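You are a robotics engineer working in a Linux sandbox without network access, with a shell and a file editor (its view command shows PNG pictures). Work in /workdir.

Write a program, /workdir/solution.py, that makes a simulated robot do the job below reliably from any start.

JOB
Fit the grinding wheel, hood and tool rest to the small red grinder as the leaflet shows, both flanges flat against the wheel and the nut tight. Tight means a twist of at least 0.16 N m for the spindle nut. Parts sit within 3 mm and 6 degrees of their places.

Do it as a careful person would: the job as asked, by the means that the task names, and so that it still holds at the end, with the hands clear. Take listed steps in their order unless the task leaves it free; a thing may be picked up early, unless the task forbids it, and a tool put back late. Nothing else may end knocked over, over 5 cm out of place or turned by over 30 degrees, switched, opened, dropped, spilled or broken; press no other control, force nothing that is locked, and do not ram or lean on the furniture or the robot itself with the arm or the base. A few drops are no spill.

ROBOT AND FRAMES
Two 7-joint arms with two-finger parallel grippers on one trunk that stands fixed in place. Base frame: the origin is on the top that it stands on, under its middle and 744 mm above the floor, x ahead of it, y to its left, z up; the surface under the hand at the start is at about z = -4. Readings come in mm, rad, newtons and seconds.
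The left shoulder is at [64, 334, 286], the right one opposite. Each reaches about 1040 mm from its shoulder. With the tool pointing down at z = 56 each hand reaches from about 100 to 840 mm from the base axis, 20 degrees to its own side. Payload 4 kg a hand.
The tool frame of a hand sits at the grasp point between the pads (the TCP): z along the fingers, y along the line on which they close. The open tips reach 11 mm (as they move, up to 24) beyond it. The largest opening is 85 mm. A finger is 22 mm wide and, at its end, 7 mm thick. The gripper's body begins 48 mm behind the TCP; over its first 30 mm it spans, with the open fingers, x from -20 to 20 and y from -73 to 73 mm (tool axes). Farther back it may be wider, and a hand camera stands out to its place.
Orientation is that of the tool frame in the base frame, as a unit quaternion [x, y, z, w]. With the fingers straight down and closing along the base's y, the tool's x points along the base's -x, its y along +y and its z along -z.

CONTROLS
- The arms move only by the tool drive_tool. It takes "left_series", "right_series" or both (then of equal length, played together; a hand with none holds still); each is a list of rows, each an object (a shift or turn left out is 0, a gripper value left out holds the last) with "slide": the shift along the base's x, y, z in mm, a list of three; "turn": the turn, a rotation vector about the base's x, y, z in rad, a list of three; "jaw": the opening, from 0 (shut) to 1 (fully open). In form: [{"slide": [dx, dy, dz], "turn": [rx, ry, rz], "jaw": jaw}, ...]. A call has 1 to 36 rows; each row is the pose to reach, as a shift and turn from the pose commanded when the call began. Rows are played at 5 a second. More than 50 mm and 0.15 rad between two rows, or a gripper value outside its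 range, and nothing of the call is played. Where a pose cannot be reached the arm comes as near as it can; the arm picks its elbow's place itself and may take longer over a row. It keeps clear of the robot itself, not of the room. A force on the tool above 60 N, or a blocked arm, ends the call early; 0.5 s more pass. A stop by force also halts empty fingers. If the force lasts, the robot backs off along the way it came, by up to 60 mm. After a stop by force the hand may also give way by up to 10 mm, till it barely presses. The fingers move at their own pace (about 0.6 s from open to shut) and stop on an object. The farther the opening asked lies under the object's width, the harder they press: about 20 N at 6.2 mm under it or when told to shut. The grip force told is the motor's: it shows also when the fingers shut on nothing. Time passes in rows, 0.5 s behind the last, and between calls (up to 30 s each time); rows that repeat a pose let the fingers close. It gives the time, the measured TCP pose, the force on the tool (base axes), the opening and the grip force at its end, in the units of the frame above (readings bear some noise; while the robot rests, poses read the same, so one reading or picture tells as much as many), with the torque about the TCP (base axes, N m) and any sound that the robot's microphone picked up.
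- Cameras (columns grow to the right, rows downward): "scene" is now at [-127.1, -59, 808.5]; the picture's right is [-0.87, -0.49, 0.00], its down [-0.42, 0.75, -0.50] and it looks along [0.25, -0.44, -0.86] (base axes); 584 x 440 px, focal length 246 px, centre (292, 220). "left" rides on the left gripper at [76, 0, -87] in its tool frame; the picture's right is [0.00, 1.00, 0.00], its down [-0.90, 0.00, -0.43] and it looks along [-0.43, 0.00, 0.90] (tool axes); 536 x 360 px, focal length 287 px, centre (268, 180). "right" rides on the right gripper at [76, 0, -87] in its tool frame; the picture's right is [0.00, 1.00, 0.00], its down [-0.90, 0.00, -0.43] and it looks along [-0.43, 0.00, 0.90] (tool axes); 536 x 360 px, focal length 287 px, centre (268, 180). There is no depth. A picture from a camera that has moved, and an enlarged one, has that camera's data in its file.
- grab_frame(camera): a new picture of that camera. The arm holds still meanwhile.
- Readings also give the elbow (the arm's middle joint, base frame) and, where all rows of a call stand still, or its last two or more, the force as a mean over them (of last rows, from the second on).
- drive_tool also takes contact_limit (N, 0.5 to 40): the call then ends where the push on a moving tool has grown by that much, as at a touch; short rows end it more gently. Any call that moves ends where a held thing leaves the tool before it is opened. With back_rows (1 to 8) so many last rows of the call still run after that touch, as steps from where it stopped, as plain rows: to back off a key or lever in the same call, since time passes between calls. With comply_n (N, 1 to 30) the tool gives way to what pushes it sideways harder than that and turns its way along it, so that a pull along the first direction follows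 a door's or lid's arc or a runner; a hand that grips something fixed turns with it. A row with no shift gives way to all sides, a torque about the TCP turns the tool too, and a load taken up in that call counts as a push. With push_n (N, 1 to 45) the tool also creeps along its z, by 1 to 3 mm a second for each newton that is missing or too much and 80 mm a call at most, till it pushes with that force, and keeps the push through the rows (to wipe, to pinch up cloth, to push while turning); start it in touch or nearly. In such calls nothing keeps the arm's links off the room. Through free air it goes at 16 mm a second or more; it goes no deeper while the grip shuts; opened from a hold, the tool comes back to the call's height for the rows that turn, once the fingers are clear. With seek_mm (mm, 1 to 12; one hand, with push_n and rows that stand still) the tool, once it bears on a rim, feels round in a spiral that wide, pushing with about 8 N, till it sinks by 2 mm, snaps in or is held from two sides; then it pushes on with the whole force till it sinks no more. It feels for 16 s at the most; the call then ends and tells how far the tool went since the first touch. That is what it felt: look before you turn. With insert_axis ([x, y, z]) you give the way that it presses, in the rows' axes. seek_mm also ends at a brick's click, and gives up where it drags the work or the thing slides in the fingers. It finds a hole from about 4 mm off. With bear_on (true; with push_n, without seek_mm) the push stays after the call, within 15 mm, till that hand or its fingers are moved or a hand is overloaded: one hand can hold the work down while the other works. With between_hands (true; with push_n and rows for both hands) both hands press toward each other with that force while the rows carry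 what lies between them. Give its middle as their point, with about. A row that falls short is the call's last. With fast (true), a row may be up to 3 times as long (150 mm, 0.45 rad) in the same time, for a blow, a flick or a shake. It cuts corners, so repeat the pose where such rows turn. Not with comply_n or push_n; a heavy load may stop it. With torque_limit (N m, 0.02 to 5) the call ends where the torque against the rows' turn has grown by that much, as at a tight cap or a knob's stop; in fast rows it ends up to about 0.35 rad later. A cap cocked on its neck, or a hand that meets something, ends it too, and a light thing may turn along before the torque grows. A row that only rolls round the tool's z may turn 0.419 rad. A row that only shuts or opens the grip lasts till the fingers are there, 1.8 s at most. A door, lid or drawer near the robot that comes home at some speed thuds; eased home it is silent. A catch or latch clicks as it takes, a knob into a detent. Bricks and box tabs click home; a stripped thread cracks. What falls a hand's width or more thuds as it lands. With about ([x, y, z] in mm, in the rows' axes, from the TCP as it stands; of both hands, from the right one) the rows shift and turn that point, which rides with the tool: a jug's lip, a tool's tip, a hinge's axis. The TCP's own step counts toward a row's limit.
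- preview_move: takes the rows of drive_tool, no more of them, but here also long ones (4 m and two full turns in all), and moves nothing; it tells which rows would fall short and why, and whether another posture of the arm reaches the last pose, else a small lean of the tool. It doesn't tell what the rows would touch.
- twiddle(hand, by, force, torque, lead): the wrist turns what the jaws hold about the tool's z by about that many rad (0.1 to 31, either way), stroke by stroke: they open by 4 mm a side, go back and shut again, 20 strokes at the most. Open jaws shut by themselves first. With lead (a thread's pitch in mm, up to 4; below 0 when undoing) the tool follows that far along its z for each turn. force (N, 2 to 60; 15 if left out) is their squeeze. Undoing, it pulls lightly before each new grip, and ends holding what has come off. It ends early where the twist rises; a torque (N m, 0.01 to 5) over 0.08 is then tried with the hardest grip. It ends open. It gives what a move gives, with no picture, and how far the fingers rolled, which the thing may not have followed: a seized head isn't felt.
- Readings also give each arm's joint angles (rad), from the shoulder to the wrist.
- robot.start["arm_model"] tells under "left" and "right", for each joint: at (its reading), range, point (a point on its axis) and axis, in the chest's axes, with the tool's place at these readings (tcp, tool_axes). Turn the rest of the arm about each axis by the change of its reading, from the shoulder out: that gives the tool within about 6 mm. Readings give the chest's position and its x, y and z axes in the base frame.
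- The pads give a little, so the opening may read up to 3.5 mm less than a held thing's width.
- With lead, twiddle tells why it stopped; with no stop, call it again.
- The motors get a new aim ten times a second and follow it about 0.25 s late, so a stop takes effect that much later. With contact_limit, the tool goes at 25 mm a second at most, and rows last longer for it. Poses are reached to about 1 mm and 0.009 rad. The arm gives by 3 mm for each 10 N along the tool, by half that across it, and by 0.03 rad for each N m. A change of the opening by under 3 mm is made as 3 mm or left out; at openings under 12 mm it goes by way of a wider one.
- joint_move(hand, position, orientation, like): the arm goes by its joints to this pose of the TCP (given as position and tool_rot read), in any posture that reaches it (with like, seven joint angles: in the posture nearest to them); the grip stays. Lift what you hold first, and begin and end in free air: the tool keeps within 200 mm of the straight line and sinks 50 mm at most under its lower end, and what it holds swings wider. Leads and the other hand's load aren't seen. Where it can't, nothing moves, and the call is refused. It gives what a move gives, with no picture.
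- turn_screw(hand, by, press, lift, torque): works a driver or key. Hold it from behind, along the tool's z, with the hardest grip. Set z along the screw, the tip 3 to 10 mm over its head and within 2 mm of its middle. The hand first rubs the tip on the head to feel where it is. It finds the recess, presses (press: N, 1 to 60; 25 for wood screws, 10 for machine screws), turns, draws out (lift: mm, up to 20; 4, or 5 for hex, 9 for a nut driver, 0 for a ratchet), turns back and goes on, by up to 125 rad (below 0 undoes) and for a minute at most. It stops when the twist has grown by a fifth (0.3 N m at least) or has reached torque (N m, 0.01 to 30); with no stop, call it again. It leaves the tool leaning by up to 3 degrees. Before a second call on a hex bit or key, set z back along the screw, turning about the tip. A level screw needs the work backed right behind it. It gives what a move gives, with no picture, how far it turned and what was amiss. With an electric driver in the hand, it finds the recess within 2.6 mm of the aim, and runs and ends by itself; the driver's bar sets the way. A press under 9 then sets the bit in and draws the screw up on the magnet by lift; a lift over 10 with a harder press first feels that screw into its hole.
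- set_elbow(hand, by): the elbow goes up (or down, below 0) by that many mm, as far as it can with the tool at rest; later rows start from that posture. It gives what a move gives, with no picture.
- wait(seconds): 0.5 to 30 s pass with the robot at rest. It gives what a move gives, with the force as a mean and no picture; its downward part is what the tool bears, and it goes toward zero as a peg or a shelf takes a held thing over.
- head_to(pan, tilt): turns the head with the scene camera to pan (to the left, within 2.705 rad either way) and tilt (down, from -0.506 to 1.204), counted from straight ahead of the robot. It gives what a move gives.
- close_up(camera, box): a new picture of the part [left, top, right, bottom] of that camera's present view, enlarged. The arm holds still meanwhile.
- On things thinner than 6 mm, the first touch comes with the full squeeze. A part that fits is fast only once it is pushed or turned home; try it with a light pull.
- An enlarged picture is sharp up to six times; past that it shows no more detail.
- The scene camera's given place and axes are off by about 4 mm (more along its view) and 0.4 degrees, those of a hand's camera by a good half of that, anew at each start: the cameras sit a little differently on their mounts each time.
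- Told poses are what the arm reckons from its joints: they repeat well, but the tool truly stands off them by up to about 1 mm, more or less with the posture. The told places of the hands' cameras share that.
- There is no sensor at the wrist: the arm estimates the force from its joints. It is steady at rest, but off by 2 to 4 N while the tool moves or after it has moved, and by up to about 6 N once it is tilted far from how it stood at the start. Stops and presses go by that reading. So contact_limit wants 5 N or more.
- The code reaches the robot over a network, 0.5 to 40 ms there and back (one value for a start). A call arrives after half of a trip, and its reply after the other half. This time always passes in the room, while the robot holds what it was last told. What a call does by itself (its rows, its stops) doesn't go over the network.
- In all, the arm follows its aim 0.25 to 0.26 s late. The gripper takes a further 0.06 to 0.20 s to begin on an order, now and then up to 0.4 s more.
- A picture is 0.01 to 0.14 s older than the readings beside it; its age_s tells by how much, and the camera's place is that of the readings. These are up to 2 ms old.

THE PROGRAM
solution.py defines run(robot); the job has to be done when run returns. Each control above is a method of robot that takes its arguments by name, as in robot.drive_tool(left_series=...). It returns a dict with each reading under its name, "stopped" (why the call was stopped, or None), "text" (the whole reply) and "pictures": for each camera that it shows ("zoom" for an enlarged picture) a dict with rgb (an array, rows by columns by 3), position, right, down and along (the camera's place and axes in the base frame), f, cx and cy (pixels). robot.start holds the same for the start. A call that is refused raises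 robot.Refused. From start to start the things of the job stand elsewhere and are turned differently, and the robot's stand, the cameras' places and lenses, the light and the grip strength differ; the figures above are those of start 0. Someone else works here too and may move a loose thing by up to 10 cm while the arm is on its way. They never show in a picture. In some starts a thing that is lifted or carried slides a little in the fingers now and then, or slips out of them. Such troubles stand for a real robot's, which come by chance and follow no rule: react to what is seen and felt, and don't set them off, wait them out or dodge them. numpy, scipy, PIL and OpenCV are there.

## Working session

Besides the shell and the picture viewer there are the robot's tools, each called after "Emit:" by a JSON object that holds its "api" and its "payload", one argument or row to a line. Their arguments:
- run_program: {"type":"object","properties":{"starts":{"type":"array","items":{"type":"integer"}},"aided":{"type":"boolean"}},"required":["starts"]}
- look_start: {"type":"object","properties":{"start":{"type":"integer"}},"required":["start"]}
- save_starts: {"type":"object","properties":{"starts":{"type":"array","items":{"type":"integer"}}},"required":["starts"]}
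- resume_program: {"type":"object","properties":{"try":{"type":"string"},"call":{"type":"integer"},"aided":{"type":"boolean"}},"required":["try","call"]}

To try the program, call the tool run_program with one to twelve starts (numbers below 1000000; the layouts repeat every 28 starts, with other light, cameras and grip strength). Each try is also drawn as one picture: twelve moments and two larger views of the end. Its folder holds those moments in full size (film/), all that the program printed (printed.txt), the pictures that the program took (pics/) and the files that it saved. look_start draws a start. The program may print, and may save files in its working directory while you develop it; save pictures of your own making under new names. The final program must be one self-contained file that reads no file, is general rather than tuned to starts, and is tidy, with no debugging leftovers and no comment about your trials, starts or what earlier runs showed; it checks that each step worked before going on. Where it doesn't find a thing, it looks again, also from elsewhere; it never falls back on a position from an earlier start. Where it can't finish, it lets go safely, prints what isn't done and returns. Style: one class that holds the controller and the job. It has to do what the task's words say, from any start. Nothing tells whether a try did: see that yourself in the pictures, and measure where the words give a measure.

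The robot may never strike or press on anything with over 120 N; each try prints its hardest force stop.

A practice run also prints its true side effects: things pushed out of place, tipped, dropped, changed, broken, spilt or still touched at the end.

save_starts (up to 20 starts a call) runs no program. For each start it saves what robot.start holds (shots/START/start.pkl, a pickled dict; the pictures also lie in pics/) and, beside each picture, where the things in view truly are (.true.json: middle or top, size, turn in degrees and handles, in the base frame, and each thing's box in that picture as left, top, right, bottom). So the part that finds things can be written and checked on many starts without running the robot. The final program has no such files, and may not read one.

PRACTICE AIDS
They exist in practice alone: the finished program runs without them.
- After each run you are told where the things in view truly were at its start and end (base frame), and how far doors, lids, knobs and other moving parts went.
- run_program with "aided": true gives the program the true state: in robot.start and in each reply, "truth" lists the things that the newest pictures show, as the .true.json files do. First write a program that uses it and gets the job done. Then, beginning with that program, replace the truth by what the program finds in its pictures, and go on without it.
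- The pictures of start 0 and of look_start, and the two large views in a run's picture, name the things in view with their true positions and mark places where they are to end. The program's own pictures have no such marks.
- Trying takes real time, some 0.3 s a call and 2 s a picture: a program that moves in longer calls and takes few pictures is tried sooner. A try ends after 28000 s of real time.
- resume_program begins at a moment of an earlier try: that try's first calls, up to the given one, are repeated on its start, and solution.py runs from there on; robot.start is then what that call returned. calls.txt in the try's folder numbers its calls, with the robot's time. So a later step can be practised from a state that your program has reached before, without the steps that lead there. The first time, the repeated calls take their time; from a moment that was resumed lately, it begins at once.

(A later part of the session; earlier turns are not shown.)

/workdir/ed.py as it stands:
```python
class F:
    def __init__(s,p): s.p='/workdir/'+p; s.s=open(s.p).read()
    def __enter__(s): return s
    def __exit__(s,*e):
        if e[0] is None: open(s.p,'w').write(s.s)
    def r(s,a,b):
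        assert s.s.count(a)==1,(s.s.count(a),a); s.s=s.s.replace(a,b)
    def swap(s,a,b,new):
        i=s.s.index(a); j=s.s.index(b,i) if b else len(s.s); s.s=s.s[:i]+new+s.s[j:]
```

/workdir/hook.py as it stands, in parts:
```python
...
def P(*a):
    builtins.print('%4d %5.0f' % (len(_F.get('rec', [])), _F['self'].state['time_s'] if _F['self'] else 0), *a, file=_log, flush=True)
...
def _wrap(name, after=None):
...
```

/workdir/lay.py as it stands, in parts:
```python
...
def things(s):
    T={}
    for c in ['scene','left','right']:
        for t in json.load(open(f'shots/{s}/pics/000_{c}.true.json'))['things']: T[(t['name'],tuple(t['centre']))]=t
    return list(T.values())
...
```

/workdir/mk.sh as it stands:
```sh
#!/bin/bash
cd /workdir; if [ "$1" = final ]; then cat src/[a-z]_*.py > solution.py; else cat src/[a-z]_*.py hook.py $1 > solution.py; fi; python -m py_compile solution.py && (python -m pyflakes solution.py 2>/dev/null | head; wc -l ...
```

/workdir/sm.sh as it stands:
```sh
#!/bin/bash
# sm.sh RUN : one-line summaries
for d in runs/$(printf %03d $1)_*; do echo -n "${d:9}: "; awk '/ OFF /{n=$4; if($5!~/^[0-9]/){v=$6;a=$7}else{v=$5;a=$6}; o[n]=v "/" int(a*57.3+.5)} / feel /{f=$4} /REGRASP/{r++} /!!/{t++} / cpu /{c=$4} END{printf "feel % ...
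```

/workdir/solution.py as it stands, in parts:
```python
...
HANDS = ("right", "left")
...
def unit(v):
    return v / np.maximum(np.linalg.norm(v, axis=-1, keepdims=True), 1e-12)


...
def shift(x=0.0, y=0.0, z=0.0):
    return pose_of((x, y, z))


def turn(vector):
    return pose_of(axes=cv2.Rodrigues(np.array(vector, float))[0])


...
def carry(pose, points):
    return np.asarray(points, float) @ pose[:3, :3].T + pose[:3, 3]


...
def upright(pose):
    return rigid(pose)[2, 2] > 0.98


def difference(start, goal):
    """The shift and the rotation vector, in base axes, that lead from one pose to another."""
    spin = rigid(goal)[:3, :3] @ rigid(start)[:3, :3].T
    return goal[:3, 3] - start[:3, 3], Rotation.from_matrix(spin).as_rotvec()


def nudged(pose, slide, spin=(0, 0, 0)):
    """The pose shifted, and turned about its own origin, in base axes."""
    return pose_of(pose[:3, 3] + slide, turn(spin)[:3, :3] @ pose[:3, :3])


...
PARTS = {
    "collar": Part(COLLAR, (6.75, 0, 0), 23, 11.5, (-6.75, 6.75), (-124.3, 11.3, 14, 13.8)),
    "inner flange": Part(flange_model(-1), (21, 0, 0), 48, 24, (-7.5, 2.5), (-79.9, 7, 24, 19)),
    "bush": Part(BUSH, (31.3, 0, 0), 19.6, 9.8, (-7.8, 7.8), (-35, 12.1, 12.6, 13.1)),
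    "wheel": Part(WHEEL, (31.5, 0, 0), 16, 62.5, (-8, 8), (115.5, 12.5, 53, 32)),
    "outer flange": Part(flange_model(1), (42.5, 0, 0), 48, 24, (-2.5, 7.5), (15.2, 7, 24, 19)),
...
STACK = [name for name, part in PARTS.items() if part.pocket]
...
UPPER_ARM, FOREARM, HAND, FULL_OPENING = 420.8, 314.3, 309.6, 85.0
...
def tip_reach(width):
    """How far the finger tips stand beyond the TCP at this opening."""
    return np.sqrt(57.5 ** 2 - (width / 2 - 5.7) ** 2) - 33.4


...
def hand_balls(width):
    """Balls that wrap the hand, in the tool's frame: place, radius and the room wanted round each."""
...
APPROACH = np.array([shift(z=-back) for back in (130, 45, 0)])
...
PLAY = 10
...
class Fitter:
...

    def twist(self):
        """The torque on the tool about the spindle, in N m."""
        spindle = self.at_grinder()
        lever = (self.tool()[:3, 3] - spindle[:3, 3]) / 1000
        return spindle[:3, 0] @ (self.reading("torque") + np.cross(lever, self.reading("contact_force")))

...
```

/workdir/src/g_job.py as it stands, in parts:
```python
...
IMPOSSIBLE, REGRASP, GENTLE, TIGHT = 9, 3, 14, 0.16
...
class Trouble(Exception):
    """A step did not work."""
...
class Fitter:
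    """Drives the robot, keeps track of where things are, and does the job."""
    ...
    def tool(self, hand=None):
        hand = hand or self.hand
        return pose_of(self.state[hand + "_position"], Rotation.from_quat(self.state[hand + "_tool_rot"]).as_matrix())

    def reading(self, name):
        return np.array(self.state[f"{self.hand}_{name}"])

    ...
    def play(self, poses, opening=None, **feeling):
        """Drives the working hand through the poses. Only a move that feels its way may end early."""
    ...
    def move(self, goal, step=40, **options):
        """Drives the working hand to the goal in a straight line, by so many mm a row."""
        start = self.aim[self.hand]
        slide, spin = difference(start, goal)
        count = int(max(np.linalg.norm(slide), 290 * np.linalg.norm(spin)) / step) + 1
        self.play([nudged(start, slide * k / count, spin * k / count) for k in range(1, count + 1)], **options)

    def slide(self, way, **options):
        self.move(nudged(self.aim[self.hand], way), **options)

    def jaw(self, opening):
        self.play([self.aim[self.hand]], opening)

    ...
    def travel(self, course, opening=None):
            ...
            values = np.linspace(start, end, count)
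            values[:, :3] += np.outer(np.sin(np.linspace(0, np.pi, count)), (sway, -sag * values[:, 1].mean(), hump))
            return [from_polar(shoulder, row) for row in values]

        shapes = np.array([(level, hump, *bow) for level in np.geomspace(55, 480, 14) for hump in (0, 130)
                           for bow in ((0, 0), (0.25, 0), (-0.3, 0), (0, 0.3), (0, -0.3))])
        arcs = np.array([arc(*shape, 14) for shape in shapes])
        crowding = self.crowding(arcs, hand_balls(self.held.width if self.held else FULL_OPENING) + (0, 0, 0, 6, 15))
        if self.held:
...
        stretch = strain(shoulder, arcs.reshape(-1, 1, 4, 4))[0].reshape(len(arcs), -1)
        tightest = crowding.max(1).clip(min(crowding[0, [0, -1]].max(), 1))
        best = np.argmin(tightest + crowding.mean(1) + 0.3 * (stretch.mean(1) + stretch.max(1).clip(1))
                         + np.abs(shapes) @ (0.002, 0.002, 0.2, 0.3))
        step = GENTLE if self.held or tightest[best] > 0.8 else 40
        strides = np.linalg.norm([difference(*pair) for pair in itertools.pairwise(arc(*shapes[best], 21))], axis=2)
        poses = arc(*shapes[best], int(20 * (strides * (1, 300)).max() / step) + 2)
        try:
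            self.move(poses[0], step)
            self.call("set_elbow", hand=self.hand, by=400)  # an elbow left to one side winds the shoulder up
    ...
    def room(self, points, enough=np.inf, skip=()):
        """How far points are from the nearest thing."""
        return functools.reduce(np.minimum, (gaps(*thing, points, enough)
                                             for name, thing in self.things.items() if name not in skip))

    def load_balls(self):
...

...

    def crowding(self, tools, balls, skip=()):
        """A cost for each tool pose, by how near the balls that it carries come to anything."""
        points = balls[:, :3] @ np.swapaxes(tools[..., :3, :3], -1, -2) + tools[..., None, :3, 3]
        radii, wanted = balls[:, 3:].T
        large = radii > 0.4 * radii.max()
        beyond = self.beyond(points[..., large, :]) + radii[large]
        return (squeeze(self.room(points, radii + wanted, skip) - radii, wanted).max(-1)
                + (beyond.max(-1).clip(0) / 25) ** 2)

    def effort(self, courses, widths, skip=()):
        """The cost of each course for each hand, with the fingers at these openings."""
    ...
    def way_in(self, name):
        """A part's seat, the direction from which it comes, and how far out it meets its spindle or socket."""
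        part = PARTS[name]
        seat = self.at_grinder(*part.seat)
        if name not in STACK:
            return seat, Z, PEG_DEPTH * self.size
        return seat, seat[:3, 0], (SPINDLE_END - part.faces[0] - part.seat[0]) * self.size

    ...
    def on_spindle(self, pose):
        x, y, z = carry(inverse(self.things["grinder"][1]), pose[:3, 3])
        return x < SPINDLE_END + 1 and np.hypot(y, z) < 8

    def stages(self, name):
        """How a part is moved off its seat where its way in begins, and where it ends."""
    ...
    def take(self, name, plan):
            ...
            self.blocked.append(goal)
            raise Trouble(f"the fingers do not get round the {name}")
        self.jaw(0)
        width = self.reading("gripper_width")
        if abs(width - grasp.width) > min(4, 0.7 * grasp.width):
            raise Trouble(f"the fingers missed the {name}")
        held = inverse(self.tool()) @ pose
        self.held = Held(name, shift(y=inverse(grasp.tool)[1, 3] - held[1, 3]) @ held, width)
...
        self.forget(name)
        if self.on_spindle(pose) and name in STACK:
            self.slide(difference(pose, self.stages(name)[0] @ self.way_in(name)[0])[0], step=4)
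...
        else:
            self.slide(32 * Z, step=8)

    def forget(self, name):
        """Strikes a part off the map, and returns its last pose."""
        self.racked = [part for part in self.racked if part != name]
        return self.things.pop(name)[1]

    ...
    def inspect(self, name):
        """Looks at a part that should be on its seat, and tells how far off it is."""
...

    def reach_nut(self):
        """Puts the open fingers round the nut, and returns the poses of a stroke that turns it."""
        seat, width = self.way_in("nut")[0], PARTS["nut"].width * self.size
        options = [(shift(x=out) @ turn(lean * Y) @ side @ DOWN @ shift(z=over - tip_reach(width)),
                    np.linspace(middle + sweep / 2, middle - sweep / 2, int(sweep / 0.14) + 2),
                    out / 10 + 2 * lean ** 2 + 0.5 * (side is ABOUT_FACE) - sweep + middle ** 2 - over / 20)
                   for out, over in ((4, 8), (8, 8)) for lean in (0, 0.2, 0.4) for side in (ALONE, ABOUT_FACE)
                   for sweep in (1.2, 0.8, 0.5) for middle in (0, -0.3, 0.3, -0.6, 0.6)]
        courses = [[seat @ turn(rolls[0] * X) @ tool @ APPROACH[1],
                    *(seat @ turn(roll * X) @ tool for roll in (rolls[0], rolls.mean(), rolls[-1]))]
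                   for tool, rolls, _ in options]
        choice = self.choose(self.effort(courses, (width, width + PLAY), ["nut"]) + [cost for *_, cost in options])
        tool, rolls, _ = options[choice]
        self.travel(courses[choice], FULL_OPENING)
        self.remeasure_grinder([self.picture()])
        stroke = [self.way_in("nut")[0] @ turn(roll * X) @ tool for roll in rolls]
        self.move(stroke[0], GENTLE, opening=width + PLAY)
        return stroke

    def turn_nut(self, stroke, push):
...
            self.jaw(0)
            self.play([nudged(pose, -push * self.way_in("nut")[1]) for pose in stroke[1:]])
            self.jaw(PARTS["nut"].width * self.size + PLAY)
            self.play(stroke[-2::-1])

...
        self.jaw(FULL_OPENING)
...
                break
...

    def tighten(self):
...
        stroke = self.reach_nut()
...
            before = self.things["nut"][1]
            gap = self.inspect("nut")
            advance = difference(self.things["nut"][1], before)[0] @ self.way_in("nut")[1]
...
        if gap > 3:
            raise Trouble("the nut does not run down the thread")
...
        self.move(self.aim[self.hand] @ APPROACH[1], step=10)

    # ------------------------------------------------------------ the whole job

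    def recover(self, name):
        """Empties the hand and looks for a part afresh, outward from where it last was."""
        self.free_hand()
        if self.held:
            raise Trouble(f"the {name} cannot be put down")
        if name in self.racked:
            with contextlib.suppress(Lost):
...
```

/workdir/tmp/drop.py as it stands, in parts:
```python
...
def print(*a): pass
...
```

```bash
cd /workdir && cp -r src old/src_ctx9a && ./mk.sh final && cp solution.py old/solution_047.py && grep -n "APPROACH =\|^PLAY\|PLAY," src/[a-f]*.py; grep -n "turn_nut\|tighten\|twist" hook.py | cut -c1-220; python - <<'E'
from ed import F
with F('src/g_job.py') as f:
    f.swap('    def twist(self):','    def reach_nut(self):','')
    f.swap('    def turn_nut(self, stroke, push):','    # ------------------------------------------------------------ the whole job','''    def turn_nut(self, stroke, push):
        """Grips, turns, opens and goes back, till the strokes come to half a turn."""
        for _ in range(0, 22, len(stroke) - 1):
            self.jaw(0)
            self.play([nudged(pose, -push * self.way_in("nut")[1]) for pose in stroke[1:]])
            self.jaw(PARTS["nut"].width * self.size + PLAY)
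            self.play(stroke[-2::-1])

    def thumb_nut(self, stroke, press):
        """Presses one pad of the open hand on the nut's rim, harder than a weak grip can, and draws it along.
        Returns the twist that the nut bears, in N m."""
        radius = PARTS["nut"].radius * self.size
        aside, sink = FULL_OPENING / 2 - radius - 2, tip_reach(2 * radius) - tip_reach(FULL_OPENING)
        options = [(pose @ shift(0, side * aside, sink), side * pose[:3, 1]) for pose in stroke[:6] for side in (-1, 1)]
        costs = self.effort([[pose] for pose, _ in options], [FULL_OPENING], ["nut"])[HANDS.index(self.hand)]
        pose, onto = options[np.argmin(costs + [abs(onto[2]) for _, onto in options])]
        along = np.cross(self.way_in("nut")[1], onto)
        self.jaw(FULL_OPENING)
        self.move(pose, GENTLE)
        idle = self.reading("contact_force")
        for depth in range(6, 24, 2):
            self.move(nudged(pose, depth * onto), step=3)
            if (idle - self.reading("contact_force")) @ onto > press:
                break
        self.slide(12 * along, step=2)
        drag = (idle - self.reading("contact_force")) @ along
        self.slide(-depth * onto, step=3)
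        self.move(stroke[0], GENTLE)
        return drag * radius / 1000

    def tighten(self):
        """Turns the nut down till it is seen to go no farther, and bears more twist than is asked."""
        stroke = self.reach_nut()
        gap, stalls, tight = self.inspect("nut"), 0, False
        while not tight and stalls < 5:
            self.turn_nut(stroke[:5] if gap < 2 else stroke, 1 if gap < 6 else 3)
            before = self.things["nut"][1]
            gap = self.inspect("nut")
            advance = difference(self.things["nut"][1], before)[0] @ self.way_in("nut")[1]
            stalls = 0 if advance > 0.35 else stalls + 1
            tight = stalls and gap < 3 and self.thumb_nut(stroke, 24 + 3 * stalls) > 1.4 * TIGHT
        if gap > 3:
            raise Trouble("the nut does not run down the thread")
        if not tight:
            print("the nut turns no farther, but its twist reads low")
        self.move(self.aim[self.hand] @ APPROACH[1], step=10)

''')
    f.r('''        if self.held:
            load = carry(self.held.pose, PARTS[self.held.name].model["edge"][::5, :3])
            crowding += self.crowding(shift(z=-12) @ arcs, np.column_stack([load, np.full((len(load), 2), 6)]))
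''','''        if self.held:
            crowding += self.crowding(shift(z=-12) @ arcs, self.load_balls())
''')
    f.r('''    def crowding(self, tools, balls, skip=()):''','''    def load_balls(self):
        """Balls that wrap the held part, in the form of the hand's."""
        points = carry(self.held.pose, PARTS[self.held.name].model["edge"][::5, :3])
        return np.column_stack([points, np.full((len(points), 2), 6)])

    def overhung(self):
        """Whether the hand or its load would meet the grinder or the wheel on the way straight up."""
        points = carry(self.tool(), np.vstack([hand_balls(self.held.width), self.load_balls()])[:, :3])
        others = self.things.keys() - {"grinder", "wheel"}
        return self.room(points + np.arange(15, 130, 8)[:, None, None] * Z, skip=others).min() < 0

    def crowding(self, tools, balls, skip=()):''')
    f.r('''        self.forget(name)
        if self.on_spindle(pose) and name in STACK:
            self.slide(difference(pose, self.stages(name)[0] @ self.way_in(name)[0])[0], step=4)
        else:
            self.slide(32 * (unit(pose[:3, 2]) if name == "hood" and upright(pose) else Z), step=8)
''','''        loose = name not in self.racked and pose[2, 3] < self.bench + 70
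        self.forget(name)
        if self.on_spindle(pose) and name in STACK:
            self.slide(difference(pose, self.stages(name)[0] @ self.way_in(name)[0])[0], step=4)
        elif name == "hood" and upright(pose):
            self.slide(32 * unit(pose[:3, 2]), step=8)
        elif loose and self.overhung():
            self.move(goal @ APPROACH[0], step=8)
        else:
            self.slide(32 * Z, step=8)
''')
E
awk 'length>120' src/*.py
```

```text
1720 solution.py
src/f_grasp.py:7:APPROACH = np.array([shift(z=-back) for back in (130, 45, 0)])
src/f_grasp.py:9:PLAY = 10
87:_wrap('turn_nut', lambda s, r, st, p: _F.setdefault('tw', []).append('%d:%d' % (len(st) - 1, 100 * r)))
88:_wrap('tighten', lambda s, r: P('TWISTS', *_F.pop('tw')))
```

```bash
cd /workdir && python - <<'E'
from ed import F
with F('src/g_job.py') as f:
    f.r('''        loose = name not in self.racked and pose[2, 3] < self.bench + 70
''','')
    f.r('elif loose and self.overhung():','elif pose[2, 3] < self.bench + 70 and self.overhung():')
with F('hook.py') as f:
    f.swap("_wrap('turn_nut'","_wrap('tighten'",'''_th = Fitter.thumb_nut
def _th2(s, stroke, press):
    log = []; c = s.call
    def call(control, **k):
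        r = c(control, **k); A = s.tool()[:3, :3]
        log.append('%s' % np.round(s.reading('contact_force') @ A).astype(int)); return r
    s.call = call
    try: r = _th(s, stroke, press)
    finally: del s.call
    P('THUMB %.2f' % r, 'press', press, ''.join(log)); _F.setdefault('tw', []).append('%.2f' % r); return r
Fitter.thumb_nut = _th2
''')
    f.r("P('TWISTS', *_F.pop('tw'))","P('TWISTS', *_F.pop('tw', []))")
E
sed -i "s/grep TWISTS.*done/grep TWISTS \$d\/log.txt; done/" sm.sh; ./mk.sh
```

```text
1874 solution.py
```

Emit:
{"api": "run_program", "payload": {
  "starts": [76,88,92,82,74],
  "aided": true
}}

```text
start 76: the program ran to its end; ended at 903 s after 645 calls; force stops 0; side effects: none; picture: runs/052_start76/film.png
truly, at the start (base frame, mm): spacer collar middle [555.0, -459.0, 14.0], turned 46.0 degrees; wheel flange middle [584.0, -488.0, 26.0], turned -134.0 degrees; reducing bush middle [616.0, -519.0, 12.0], turned 46.0 degrees; grinding wheel middle [719.0, -619.0, 62.0], turned 46.0 degrees; wheel flange middle [652.0, -554.0, 26.0], turned 46.0 degrees; tool rest middle [369.0, -161.0, 22.0], turned -83.0 degrees; wheel hood middle [129.0, -163.0, 62.0], turned -35.0 degrees; spindle nut middle [681.0, -583.0, 19.0], turned 46.0 degrees; burnt clutch shoe middle [252.0, 70.0, 3.0], turned -45.0 degrees; peg holder middle [205.0, -145.0, 10.0], turned -35.0 degrees; relined clutch shoe middle [140.0, -21.0, 3.0], turned -56.0 degrees; burnt clutch shoe middle [207.0, 128.0, 10.0], turned 38.0 degrees; relined clutch shoe middle [93.0, 38.0, 3.0], turned -47.0 degrees
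truly, at the end (base frame, mm): spacer collar middle [488.0, -397.0, 88.0], turned 38.0 degrees; wheel flange middle [495.0, -406.0, 88.0], turned -142.0 degrees; reducing bush middle [503.0, -416.0, 88.0], turned 38.0 degrees; grinding wheel middle [503.0, -416.0, 88.0], turned 38.0 degrees; wheel flange middle [511.0, -426.0, 89.0], turned 38.0 degrees; tool rest middle [442.0, -464.0, 65.0], turned -52.0 degrees; wheel hood middle [519.0, -404.0, 95.0], turned -52.0 degrees; spindle nut middle [518.0, -435.0, 89.0], turned -142.0 degrees; wheel rack middle [640.0, -542.0, 9.0], turned -44.0 degrees; leaflet middle [771.0, -284.0, 118.0], turned -39.0 degrees

start 88: the program ran to its end; ended at 720 s after 497 calls; force stops 0; side effects: none; picture: runs/052_start88/film.png
truly, at the start (base frame, mm): spacer collar middle [168.0, 2.0, 22.0], turned 28.0 degrees; wheel flange middle [189.0, -37.0, 34.0], turned -152.0 degrees; reducing bush middle [212.0, -80.0, 20.0], turned 28.0 degrees; grinding wheel middle [284.0, -215.0, 74.0], turned 28.0 degrees; wheel flange middle [237.0, -127.0, 34.0], turned 28.0 degrees; tool rest middle [310.0, 497.0, 30.0], turned -51.0 degrees; wheel hood middle [359.0, 450.0, 74.0], turned -89.0 degrees; spindle nut middle [258.0, -165.0, 27.0], turned 28.0 degrees; leaflet middle [527.0, 67.0, 142.0], turned -81.0 degrees; peg holder middle [423.0, 394.0, 17.0], turned -89.0 degrees; burnt clutch shoe middle [385.0, 661.0, 10.0], turned -82.0 degrees; wheel rack middle [229.0, -111.0, 16.0], turned -62.0 degrees
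truly, at the end (base frame, mm): spacer collar middle [288.0, 141.0, 102.0], turned 1.0 degrees; grinding wheel middle [288.0, 116.0, 101.0], turned 1.0 degrees; wheel flange middle [288.0, 102.0, 102.0], turned 1.0 degrees; tool rest middle [205.0, 114.0, 76.0], turned -89.0 degrees; wheel hood middle [309.0, 116.0, 110.0], turned -89.0 degrees; spindle nut middle [289.0, 90.0, 103.0], turned -179.0 degrees; leaflet middle [527.0, 67.0, 142.0], turned -81.0 degrees; wheel rack middle [229.0, -111.0, 16.0], turned -62.0 degrees; peg holder middle [423.0, 394.0, 17.0], turned -89.0 degrees

start 92: the program ran to its end; ended at 2454 s after 1370 calls; force stops 0; side effects: none; picture: runs/052_start92/film.png
truly, at the start (base frame, mm): spacer collar middle [278.0, -172.0, 12.0], turned -20.0 degrees; wheel flange middle [264.0, -210.0, 24.0], turned 160.0 degrees; reducing bush middle [248.0, -253.0, 10.0], turned -20.0 degrees; grinding wheel middle [199.0, -390.0, 61.0], turned -20.0 degrees; wheel flange middle [231.0, -301.0, 24.0], turned -20.0 degrees; tool rest middle [282.0, 304.0, 30.0], turned 147.0 degrees; wheel hood middle [256.0, 396.0, 61.0], turned -131.0 degrees; spindle nut middle [217.0, -340.0, 17.0], turned -20.0 degrees; leaflet middle [520.0, 21.0, 121.0], turned -87.0 degrees; peg holder middle [267.0, 317.0, 8.0], turned -131.0 degrees; wheel rack middle [237.0, -285.0, 7.0], turned -110.0 degrees
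truly, at the end (base frame, mm): spacer collar middle [219.0, 28.0, 88.0], turned -5.0 degrees; wheel flange middle [217.0, 17.0, 88.0], turned 175.0 degrees; reducing bush middle [215.0, -12.0, 88.0], turned -3.0 degrees; grinding wheel middle [216.0, 4.0, 84.0], turned 175.0 degrees; wheel flange middle [214.0, -25.0, 87.0], turned 176.0 degrees; tool rest middle [282.0, 304.0, 30.0], turned 147.0 degrees; wheel hood middle [256.0, 396.0, 61.0], turned -131.0 degrees; spindle nut middle [217.0, -340.0, 18.0], turned -20.0 degrees; leaflet middle [520.0, 21.0, 121.0], turned -87.0 degrees; wheel rack middle [237.0, -285.0, 7.0], turned -110.0 degrees; peg holder middle [267.0, 317.0, 8.0], turned -131.0 degrees
the outer flange is not where it should be
the outer flange is not where it should be
the outer flange is not where it should be
the outer flange is not where it should be
the outer flange is not where it should be
the outer flange is not where it should be
the outer flange is not where it should be
the outer flange is not where it should be
the outer flange is not where it should be
the outer flange is not where it should be
the outer flange is not where it should be
the outer flange is not where it should be
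the outer flange is not where it should be
the outer flange is not where it should be
the outer flange is not where it should be
the outer flange is not where it should be
the outer flange is not where it should be
the outer flange is not where it should be
the outer flange is not where it should be
the outer flange is not where it should be
the outer flange is not where it should be
the outer flange is not where it should be
the outer flange is not where it should be
the outer flange is not where it should be
the outer flange cannot be fitted; not fitted: outer flange, nut, hood, tool rest

start 82: the program ran to its end; ended at 701 s after 493 calls; force stops 0; side effects: none; picture: runs/052_start82/film.png
truly, at the start (base frame, mm): wheel flange middle [231.0, -32.0, 30.0], turned 175.0 degrees; grinding wheel middle [214.0, -219.0, 67.0], turned -5.0 degrees; wheel flange middle [223.0, -126.0, 30.0], turned -5.0 degrees; tool rest middle [261.0, 415.0, 26.0], turned 12.0 degrees; spindle nut middle [219.0, -167.0, 23.0], turned -5.0 degrees; leaflet middle [526.0, 50.0, 122.0], turned -87.0 degrees; wheel rack middle [224.0, -110.0, 13.0], turned -95.0 degrees; peg holder middle [249.0, 536.0, 14.0], turned -60.0 degrees; burnt clutch shoe middle [362.0, 670.0, 8.0], turned -86.0 degrees
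truly, at the end (base frame, mm): spacer collar middle [230.0, 164.0, 93.0], turned -3.0 degrees; grinding wheel middle [229.0, 141.0, 92.0], turned -3.0 degrees; wheel flange middle [228.0, 128.0, 93.0], turned -3.0 degrees; tool rest middle [152.0, 145.0, 69.0], turned -93.0 degrees; wheel hood middle [249.0, 139.0, 100.0], turned -93.0 degrees; spindle nut middle [228.0, 117.0, 93.0], turned 177.0 degrees; leaflet middle [526.0, 50.0, 122.0], turned -87.0 degrees; wheel rack middle [224.0, -110.0, 13.0], turned -95.0 degrees

start 74: the program ran to its end; ended at 860 s after 623 calls; force stops 0; side effects: none; picture: runs/052_start74/film.png
truly, at the start (base frame, mm): spacer collar middle [209.0, 54.0, 18.0], turned 3.0 degrees; wheel flange middle [211.0, 13.0, 30.0], turned -177.0 degrees; grinding wheel middle [222.0, -178.0, 67.0], turned 3.0 degrees; wheel flange middle [217.0, -84.0, 30.0], turned 3.0 degrees; tool rest middle [328.0, 469.0, 26.0], turned -129.0 degrees; wheel hood middle [132.0, 542.0, 67.0], turned -104.0 degrees; spindle nut middle [219.0, -125.0, 23.0], turned 3.0 degrees; leaflet middle [493.0, 175.0, 131.0], turned -97.0 degrees; burnt clutch shoe middle [367.0, 656.0, 8.0], turned -87.0 degrees; burnt clutch shoe middle [373.0, 730.0, 14.0], turned -4.0 degrees; wheel rack middle [216.0, -67.0, 13.0], turned -87.0 degrees; relined clutch shoe middle [223.0, 664.0, 7.0], turned -98.0 degrees; peg holder middle [177.0, 476.0, 14.0], turned -104.0 degrees
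truly, at the end (base frame, mm): spacer collar middle [230.0, 150.0, 94.0], turned -4.0 degrees; grinding wheel middle [228.0, 126.0, 93.0], turned -4.0 degrees; wheel flange middle [227.0, 113.0, 94.0], turned -4.0 degrees; tool rest middle [149.0, 131.0, 70.0], turned -94.0 degrees; wheel hood middle [248.0, 125.0, 101.0], turned -94.0 degrees; spindle nut middle [226.0, 102.0, 95.0], turned -4.0 degrees; leaflet middle [493.0, 175.0, 131.0], turned -97.0 degrees; wheel rack middle [215.0, -66.0, 13.0], turned -87.0 degrees
the collar has slipped
the inner flange is not where it should be
```

```bash
cd /workdir && grep -h "THUMB\|!!\|sound\|crack" runs/052*/log.txt | cut -c11-330 | tr -s ' '; ./sm.sh 52 | cut -c1-170
```

```text
 !! call joint_move was refused: it found no way there; nothing moved 
 !! take the collar has slipped 
 !! sight the inner flange is not where it should be 
 THUMB 0.23 press 27 [-2 1 0][-3 -1 1][-2 8 -1][-1 10 -1][ 0 14 -1][ 0 18 -2][ 2 22 -2][ 2 27 -3][ 4 31 -1][ 7 30 13][-1 -1 2][-1 -1 1]
 THUMB 0.21 press 27 [ 0 -4 1][-1 -2 -2][-2 7 -2][-2 8 -3][-3 12 -3][-3 15 -3][-5 19 -4][-6 23 -4][-5 25 -3][-7 28 -5][-1 25 12][ 0 -1 -2][ 1 -4 1]
 THUMB 0.21 press 30 [ 1 -3 2][ 1 -2 -2][-2 7 -2][-2 9 -3][-2 12 -4][-3 16 -5][-4 19 -5][-3 23 -5][-5 25 -5][-6 29 -5][ 3 25 12][ 0 -3 -2][-1 -4 2]
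 THUMB 0.24 press 33 [ 0 -4 1][ 0 -2 -2][-2 7 -1][-2 8 -2][-3 12 -3][-4 15 -3][-5 19 -4][-4 21 -4][-6 23 -4][-7 27 -5][-7 30 -5][ 1 28 14][ 0 -2 -1][ 1 -3 2]
 THUMB 0.25 press 27 [-1 -3 -1][ 0 -1 1][3 8 2][ 3 13 1][ 2 16 0][ 3 20 0][ 3 25 -1][ 4 29 0][ 7 29 15][ 0 -1 -1][ 0 -1 1]
 THUMB 0.25 press 27 [ 2 -1 0][1 0 0][ 1 -9 2][ 1 -11 2][ 1 -15 3][ 2 -20 4][ 1 -24 4][ 1 -29 5][ -6 -26 -11][0 1 0][0 0 1]
 !! sight the outer flange is not where it should be 
 !! sight the outer flange is not where it should be 
 !! sight the outer flange is not where it should be 
 !! sight the outer flange is not where it should be 
 !! sight the outer flange is not where it should be 
 !! sight the outer flange is not where it should be 
 !! sight the outer flange is not where it should be 
 !! sight the outer flange is not where it should be 
 !! sight the outer flange is not where it should be 
 !! sight the outer flange is not where it should be 
 !! sight the outer flange is not where it should be 
 !! sight the outer flange is not where it should be 
 !! sight the outer flange is not where it should be 
 !! sight the outer flange is not where it should be 
 !! sight the outer flange is not where it should be 
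 !! sight the outer flange is not where it should be 
 !! sight the outer flange is not where it should be 
 !! sight the outer flange is not where it should be 
 !! sight the outer flange is not where it should be 
 !! sight the outer flange is not where it should be 
 !! sight the outer flange is not where it should be 
 !! sight the outer flange is not where it should be 
 !! sight the outer flange is not where it should be 
 !! sight the outer flange is not where it should be 
start74: feel 0.3 inn 0.6/0 nut 0.6/1 whe 0.7/1 bus 1.3/1 hoo 3.8/1 out 1.5/1 too 0.8/1 col 0.7/1 regr 0 tr 3 cpu 101
 559   755 TWISTS 0.23
start76: feel -0.6 inn 0.7/0 nut 0.9/1 whe 1.4/0 bus 0.4/0 hoo 2.3/1 out 0.4/0 too 0.6/0 col 0.6/1 regr 0 tr 0 cpu 72
 584   820 TWISTS 0.21 0.21 0.24
start82: feel 0.0 inn 0.3/0 nut 0.6/0 whe 0.9/0 bus 0.7/1 hoo 2.9/1 out 0.6/0 too 0.6/0 col 0.8/0 regr 0 tr 0 cpu 65
 432   618 TWISTS 0.25
start88: feel -0.2 inn 0.3/0 nut 0.3/1 whe 0.9/0 bus 0.8/0 hoo 3.4/1 out 0.2/0 too 0.4/0 col 0.3/0 regr 0 tr 0 cpu 69
 438   638 TWISTS 0.25
start92: feel -0.8 inn 0.6/0 whe 1.1/0 bus 0.7/0 col 0.1/1 regr 0 tr 24 cpu 380
```

```bash
cd /workdir && grep -v " fit \|search" runs/052_start92/log.txt | awk '/OFF bush/{p=1} p{print; if(/!!/) n++; if(n==2) exit}' | cut -c1-150 | head -32; python - <<'E'
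import pickle,numpy as np
st,rec=pickle.load(open('runs/052_start92/rec.pkl','rb')); last=None
for i,(c,k,R) in enumerate(rec[:330],1):
    t={t['name'][:8]:(t['centre'],t['yaw'],t['tilt']) for t in R.get('truth',[]) if t['name'] in('reducing bush','grinding wheel') and t['centre'][1]>-100}
    if t and t!=last: print(i,t); last=t
E
```

```text
 165   235 OFF bush 0.7 0.004 [0.7 0.1 0.1]
 165   235 note bush [216.6   5.8  88.1] y-95.0 t0.0 k0.964 ERR [0.6 1.8 0.1] true [216.0, 4.0, 88.0] yaw -5.0 tilt 90
 165   235 PLAN wheel right final w15 c0.0 tips [ 0.   0.  28.9] z [ 0. -0. -1.] x [0. 1. 0.] tilts 17 0
 169   240   travel left [344.3 109.2 405.7] tilt 0.00 [-0.7  0.1  0.1  1.4 -0.   1.6  0. ] plan [-0.7  0.1  0.   1.4 -0.   1.6  0. ]
 170   244   jm left fold [344.4 109.1 850.5] [-0.7  0.   0.   0.3  0.   1.8  0. ] [-0.7 -0.   0.   0.3 -0.   1.8  0. ]
 171   248   jm right fold [ 417.  -284.5  405.7] [ 0.1  0.1  0.   1.4 -0.   1.6  0. ] [ 0.1  0.1  0.1  1.4 -0.   1.6  0. ]
 175   252   travel right [ 250.6 -406.3  235.4] tilt 0.30 [-0.2  0.1 -0.2  2.1  0.   1.3 -0. ] plan [-0.4  0.1 -0.   2.1 -0.   1.3 -0. ]
 176   252 sight wheel [ 199.9 -389.5   60.6] y-109.6 t17.2 k0.972 ERR [ 0.9  0.5 -0.4] true [199.0, -390.0, 61.0] yaw -20.0 tilt 90
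 178   254 sight wheel [ 199.  -389.5   60.6] y-109.5 t17.2 k0.964 ERR [-0.   0.5 -0.4] true [199.0, -390.0, 61.0] yaw -20.0 tilt 90
 186   271   travel right [211.7 -50.4 141.1] tilt 0.00 [ 0.8  0.3  0.3  2.2 -0.1  0.7  1.3] plan [ 1.1  0.3 -0.   2.2  0.   0.7  1.2]
 188   271 held wheel [ 0.2 -0.7 53. ] ERR [ 0.2  1.1 -0.6] true [211.0, -51.0, 89.0] yaw -5.0 tilt 90 G [219.7  35.7  88.1] y-95.1 t0.0 k0.964
 192   278 push True [-0.1 -0.1 -0. ] F [ 3.3 -1.2 -3.5] ERR [-0.2  1.2 -1. ] true [217.0, 4.0, 89.0] yaw -4.0 tilt 89
 197   282 sight wheel [217.8   4.6  88.1] y-94.9 t0.3 k0.964 ERR [0.8 0.6 4.1] true [217.0, 4.0, 84.0] yaw -5.0 tilt 90
 197   282 OFF wheel 1.1 0.006 [0.8 0.8 0. ]
 197   282 note wheel [217.    5.4  88.1] y-95.1 t0.0 k0.964 ERR [0.  1.4 4.1] true [217.0, 4.0, 84.0] yaw -5.0 tilt 90
 197   282 PLAN outer flange right final w46 c1.4 tips [ 9.9  0.  -5.5] z [-0.2 -0.  -1. ] x [ 1.   0.  -0.2] tilts 21 14
 201   289   travel right [ 258.9 -349.   160. ] tilt 0.36 [-0.1  0.2 -0.4  2.3  0.3  1.   1.3] plan [-0.4  0.2 -0.   2.3  0.2  1.   1.4]
 202   289 sight outer flange [ 232.7 -298.8   23.5] y-110.0 t17.2 k0.968 ERR [ 0.9 -0.1 -0.5] true [231.0, -301.0, 24.0] yaw -20.0 tilt 90
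 204   290 sight outer flange [ 232.6 -298.2   23.5] y-110.0 t17.2 k0.969 ERR [ 0.8  0.5 -0.5] true [231.0, -301.0, 24.0] yaw -20.0 tilt 90
 212   305   travel right [213.7 -59.4 103.6] tilt 0.25 [ 0.9  0.3 -0.1  2.3  0.6  0.5  1.9] plan [0.8 0.3 0.  2.3 0.6 0.5 2. ]
 214   305 held outer flange [-10.6  -0.2  18.2] ERR [ 1.   1.4 -1. ] true [211.0, -49.0, 89.0] yaw -5.0 tilt 90 G [220.3  35.   88.1] y-95.4 t0.0 k0.
 216   309   text drive_tool ["stopped in row 12 (right hand): the force on the tool changed by as much as was asked; the commanded pose now lies on t
 218   327   text drive_tool ['the right tool went since the first touch: [1.8, 4.2, -0.8]']
 220   331 push True [-1.7  2.3 -1.8] F [19.6 -1.2  2.3] ERR [ 2.4 16.1 -1.5] true [214.0, -23.0, 88.0] yaw -6.0 tilt 95
 225   336 !! sight the outer flange is not where it should be 
 232   344   jm right arrive [216.3 -66.2 349.6] [ 1.1  0.  -0.   1.7 -0.   1.5  2.6] [ 1.1  0.  -0.   1.7 -0.   1.5  2.6]
 233   345   travel right [216.3 -66.2 349.6] tilt 0.07 [ 1.1  0.  -0.   1.7 -0.   1.5  2.6] plan [ 1.1  0.  -0.   1.7 -0.   1.5  2.6]
 244   361   travel right [203.4  -6.7 218.2] tilt 0.18 [ 1.1  0.3  0.2  1.9 -0.3  1.1  1.2] plan [ 1.3  0.3  0.   1.9 -0.2  1.1  1.1]
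 246   361 note outer flange [214.5 -20.8  86.5] y-95.3 t16.2 k0.964 ERR [ 0.3  0.8 -0.4] true [214.0, -24.0, 87.0] yaw -5.0 tilt 90
 246   361 PLAN outer flange right final w46 c1.0 tips [ 9.4  0.  -7.8] z [-0.2 -0.  -1. ] x [ 1.   0.  -0.2] tilts 14 14
 250   370   travel right [231.8 -61.7 225.6] tilt 0.25 [ 0.8  0.1 -0.1  2.1  0.3  0.9  2.2] plan [ 0.8  0.1 -0.   2.1  0.3  0.9  2.3]
 251   370 sight outer flange [214.9 -21.   87.3] y-95.2 t8.6 k0.964 ERR [0.7 0.6 0.3] true [214.0, -24.0, 87.0] yaw -5.0 tilt 90
154 {'reducing': ([212.0, -52.0, 90.0], -5.0, 90)}
155 {'reducing': ([212.0, -52.0, 89.0], -6.0, 90)}
158 {'reducing': ([212.0, -42.0, 89.0], -5.0, 90)}
159 {'reducing': ([216.0, 5.0, 89.0], -5.0, 90)}
162 {'reducing': ([216.0, 4.0, 88.0], -5.0, 90)}
185 {'reducing': ([216.0, 4.0, 88.0], -5.0, 90), 'grinding': ([212.0, -51.0, 124.0], -5.0, 90)}
186 {'reducing': ([216.0, 4.0, 88.0], -5.0, 90), 'grinding': ([211.0, -51.0, 89.0], -5.0, 90)}
189 {'reducing': ([216.0, 4.0, 88.0], -5.0, 90), 'grinding': ([213.0, -42.0, 89.0], -4.0, 90)}
190 {'reducing': ([216.0, 4.0, 88.0], -5.0, 90), 'grinding': ([216.0, -14.0, 89.0], -4.0, 90)}
191 {'reducing': ([216.0, 5.0, 88.0], -5.0, 90), 'grinding': ([216.0, -6.0, 88.0], -4.0, 90)}
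192 {'reducing': ([215.0, -16.0, 88.0], -5.0, 92), 'grinding': ([217.0, 4.0, 89.0], -4.0, 89)}
193 {'reducing': ([214.0, -17.0, 88.0], -6.0, 92), 'grinding': ([217.0, 4.0, 89.0], -4.0, 89)}
194 {'reducing': ([214.0, -17.0, 88.0], -6.0, 92), 'grinding': ([216.0, 4.0, 84.0], -5.0, 90)}
196 {'reducing': ([214.0, -17.0, 88.0], -6.0, 92), 'grinding': ([217.0, 4.0, 84.0], -5.0, 90)}
198 {'reducing': ([214.0, -17.0, 88.0], -6.0, 92), 'grinding': ([216.0, 4.0, 84.0], -5.0, 90)}
203 {'reducing': ([214.0, -17.0, 88.0], -6.0, 92), 'grinding': ([217.0, 4.0, 84.0], -5.0, 90)}
206 {'reducing': ([214.0, -17.0, 88.0], -6.0, 92), 'grinding': ([216.0, 4.0, 84.0], -5.0, 90)}
208 {'reducing': ([214.0, -17.0, 88.0], -6.0, 92), 'grinding': ([217.0, 4.0, 84.0], -5.0, 90)}
211 {'reducing': ([214.0, -17.0, 88.0], -6.0, 92), 'grinding': ([216.0, 4.0, 84.0], -5.0, 90)}
212 {'reducing': ([214.0, -17.0, 88.0], -6.0, 92), 'grinding': ([217.0, 4.0, 84.0], -5.0, 90)}
215 {'reducing': ([214.0, -17.0, 88.0], -6.0, 92), 'grinding': ([216.0, 4.0, 84.0], -5.0, 90)}
216 {'reducing': ([215.0, -10.0, 88.0], -7.0, 94), 'grinding': ([216.0, 4.0, 84.0], -5.0, 90)}
217 {'reducing': ([215.0, -10.0, 88.0], -7.0, 96), 'grinding': ([216.0, 4.0, 84.0], -5.0, 90)}
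220 {'reducing': ([215.0, -10.0, 88.0], -7.0, 95), 'grinding': ([216.0, 4.0, 84.0], -5.0, 90)}
221 {'reducing': ([215.0, -10.0, 88.0], -7.0, 95), 'grinding': ([216.0, 4.0, 85.0], -5.0, 90)}
222 {'reducing': ([215.0, -11.0, 88.0], -6.0, 93), 'grinding': ([216.0, 4.0, 84.0], -5.0, 90)}
223 {'reducing': ([215.0, -11.0, 88.0], -5.0, 91), 'grinding': ([216.0, 4.0, 84.0], -5.0, 90)}
228 {'reducing': ([215.0, -11.0, 88.0], -5.0, 91), 'grinding': ([217.0, 4.0, 84.0], -5.0, 90)}
233 {'reducing': ([215.0, -11.0, 88.0], -5.0, 91), 'grinding': ([216.0, 4.0, 84.0], -5.0, 90)}
236 {'reducing': ([215.0, -11.0, 88.0], -5.0, 91), 'grinding': ([217.0, 4.0, 84.0], -5.0, 90)}
256 {'reducing': ([215.0, -11.0, 88.0], -5.0, 93), 'grinding': ([217.0, 4.0, 84.0], -5.0, 90)}
265 {'reducing': ([215.0, -11.0, 88.0], -6.0, 92), 'grinding': ([217.0, 4.0, 84.0], -5.0, 90)}
266 {'reducing': ([215.0, -10.0, 88.0], -6.0, 93), 'grinding': ([216.0, 4.0, 84.0], -5.0, 90)}
267 {'reducing': ([215.0, -10.0, 88.0], -6.0, 95), 'grinding': ([216.0, 4.0, 84.0], -5.0, 90)}
268 {'reducing': ([215.0, -10.0, 88.0], -7.0, 97), 'grinding': ([216.0, 4.0, 85.0], -5.0, 90)}
269 {'reducing': ([215.0, -10.0, 88.0], -7.0, 96), 'grinding': ([216.0, 4.0, 85.0], -5.0, 90)}
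270 {'reducing': ([215.0, -10.0, 88.0], -7.0, 96), 'grinding': ([216.0, 4.0, 84.0], -5.0, 90)}
271 {'reducing': ([215.0, -11.0, 88.0], -6.0, 92), 'grinding': ([216.0, 4.0, 84.0], -5.0, 90)}
272 {'reducing': ([215.0, -13.0, 88.0], -5.0, 93), 'grinding': ([216.0, 2.0, 85.0], -5.0, 84)}
273 {'reducing': ([215.0, -13.0, 88.0], -5.0, 93), 'grinding': ([216.0, 4.0, 84.0], -4.0, 90)}
314 {'reducing': ([215.0, -11.0, 88.0], -5.0, 91), 'grinding': ([216.0, 4.0, 84.0], -5.0, 90)}
315 {'reducing': ([215.0, -11.0, 88.0], -6.0, 91), 'grinding': ([216.0, 4.0, 84.0], -5.0, 90)}
316 {'reducing': ([215.0, -10.0, 88.0], -6.0, 96), 'grinding': ([216.0, 4.0, 84.0], -5.0, 90)}
317 {'reducing': ([215.0, -10.0, 88.0], -7.0, 96), 'grinding': ([216.0, 4.0, 84.0], -5.0, 90)}
319 {'reducing': ([215.0, -10.0, 88.0], -7.0, 96), 'grinding': ([217.0, 4.0, 84.0], -5.0, 90)}
320 {'reducing': ([215.0, -11.0, 88.0], -6.0, 92), 'grinding': ([216.0, 4.0, 84.0], -5.0, 90)}
321 {'reducing': ([215.0, -14.0, 88.0], -6.0, 93), 'grinding': ([216.0, -1.0, 86.0], -8.0, 77)}
322 {'reducing': ([215.0, -14.0, 88.0], -6.0, 93), 'grinding': ([216.0, 2.0, 84.0], -6.0, 90)}
```

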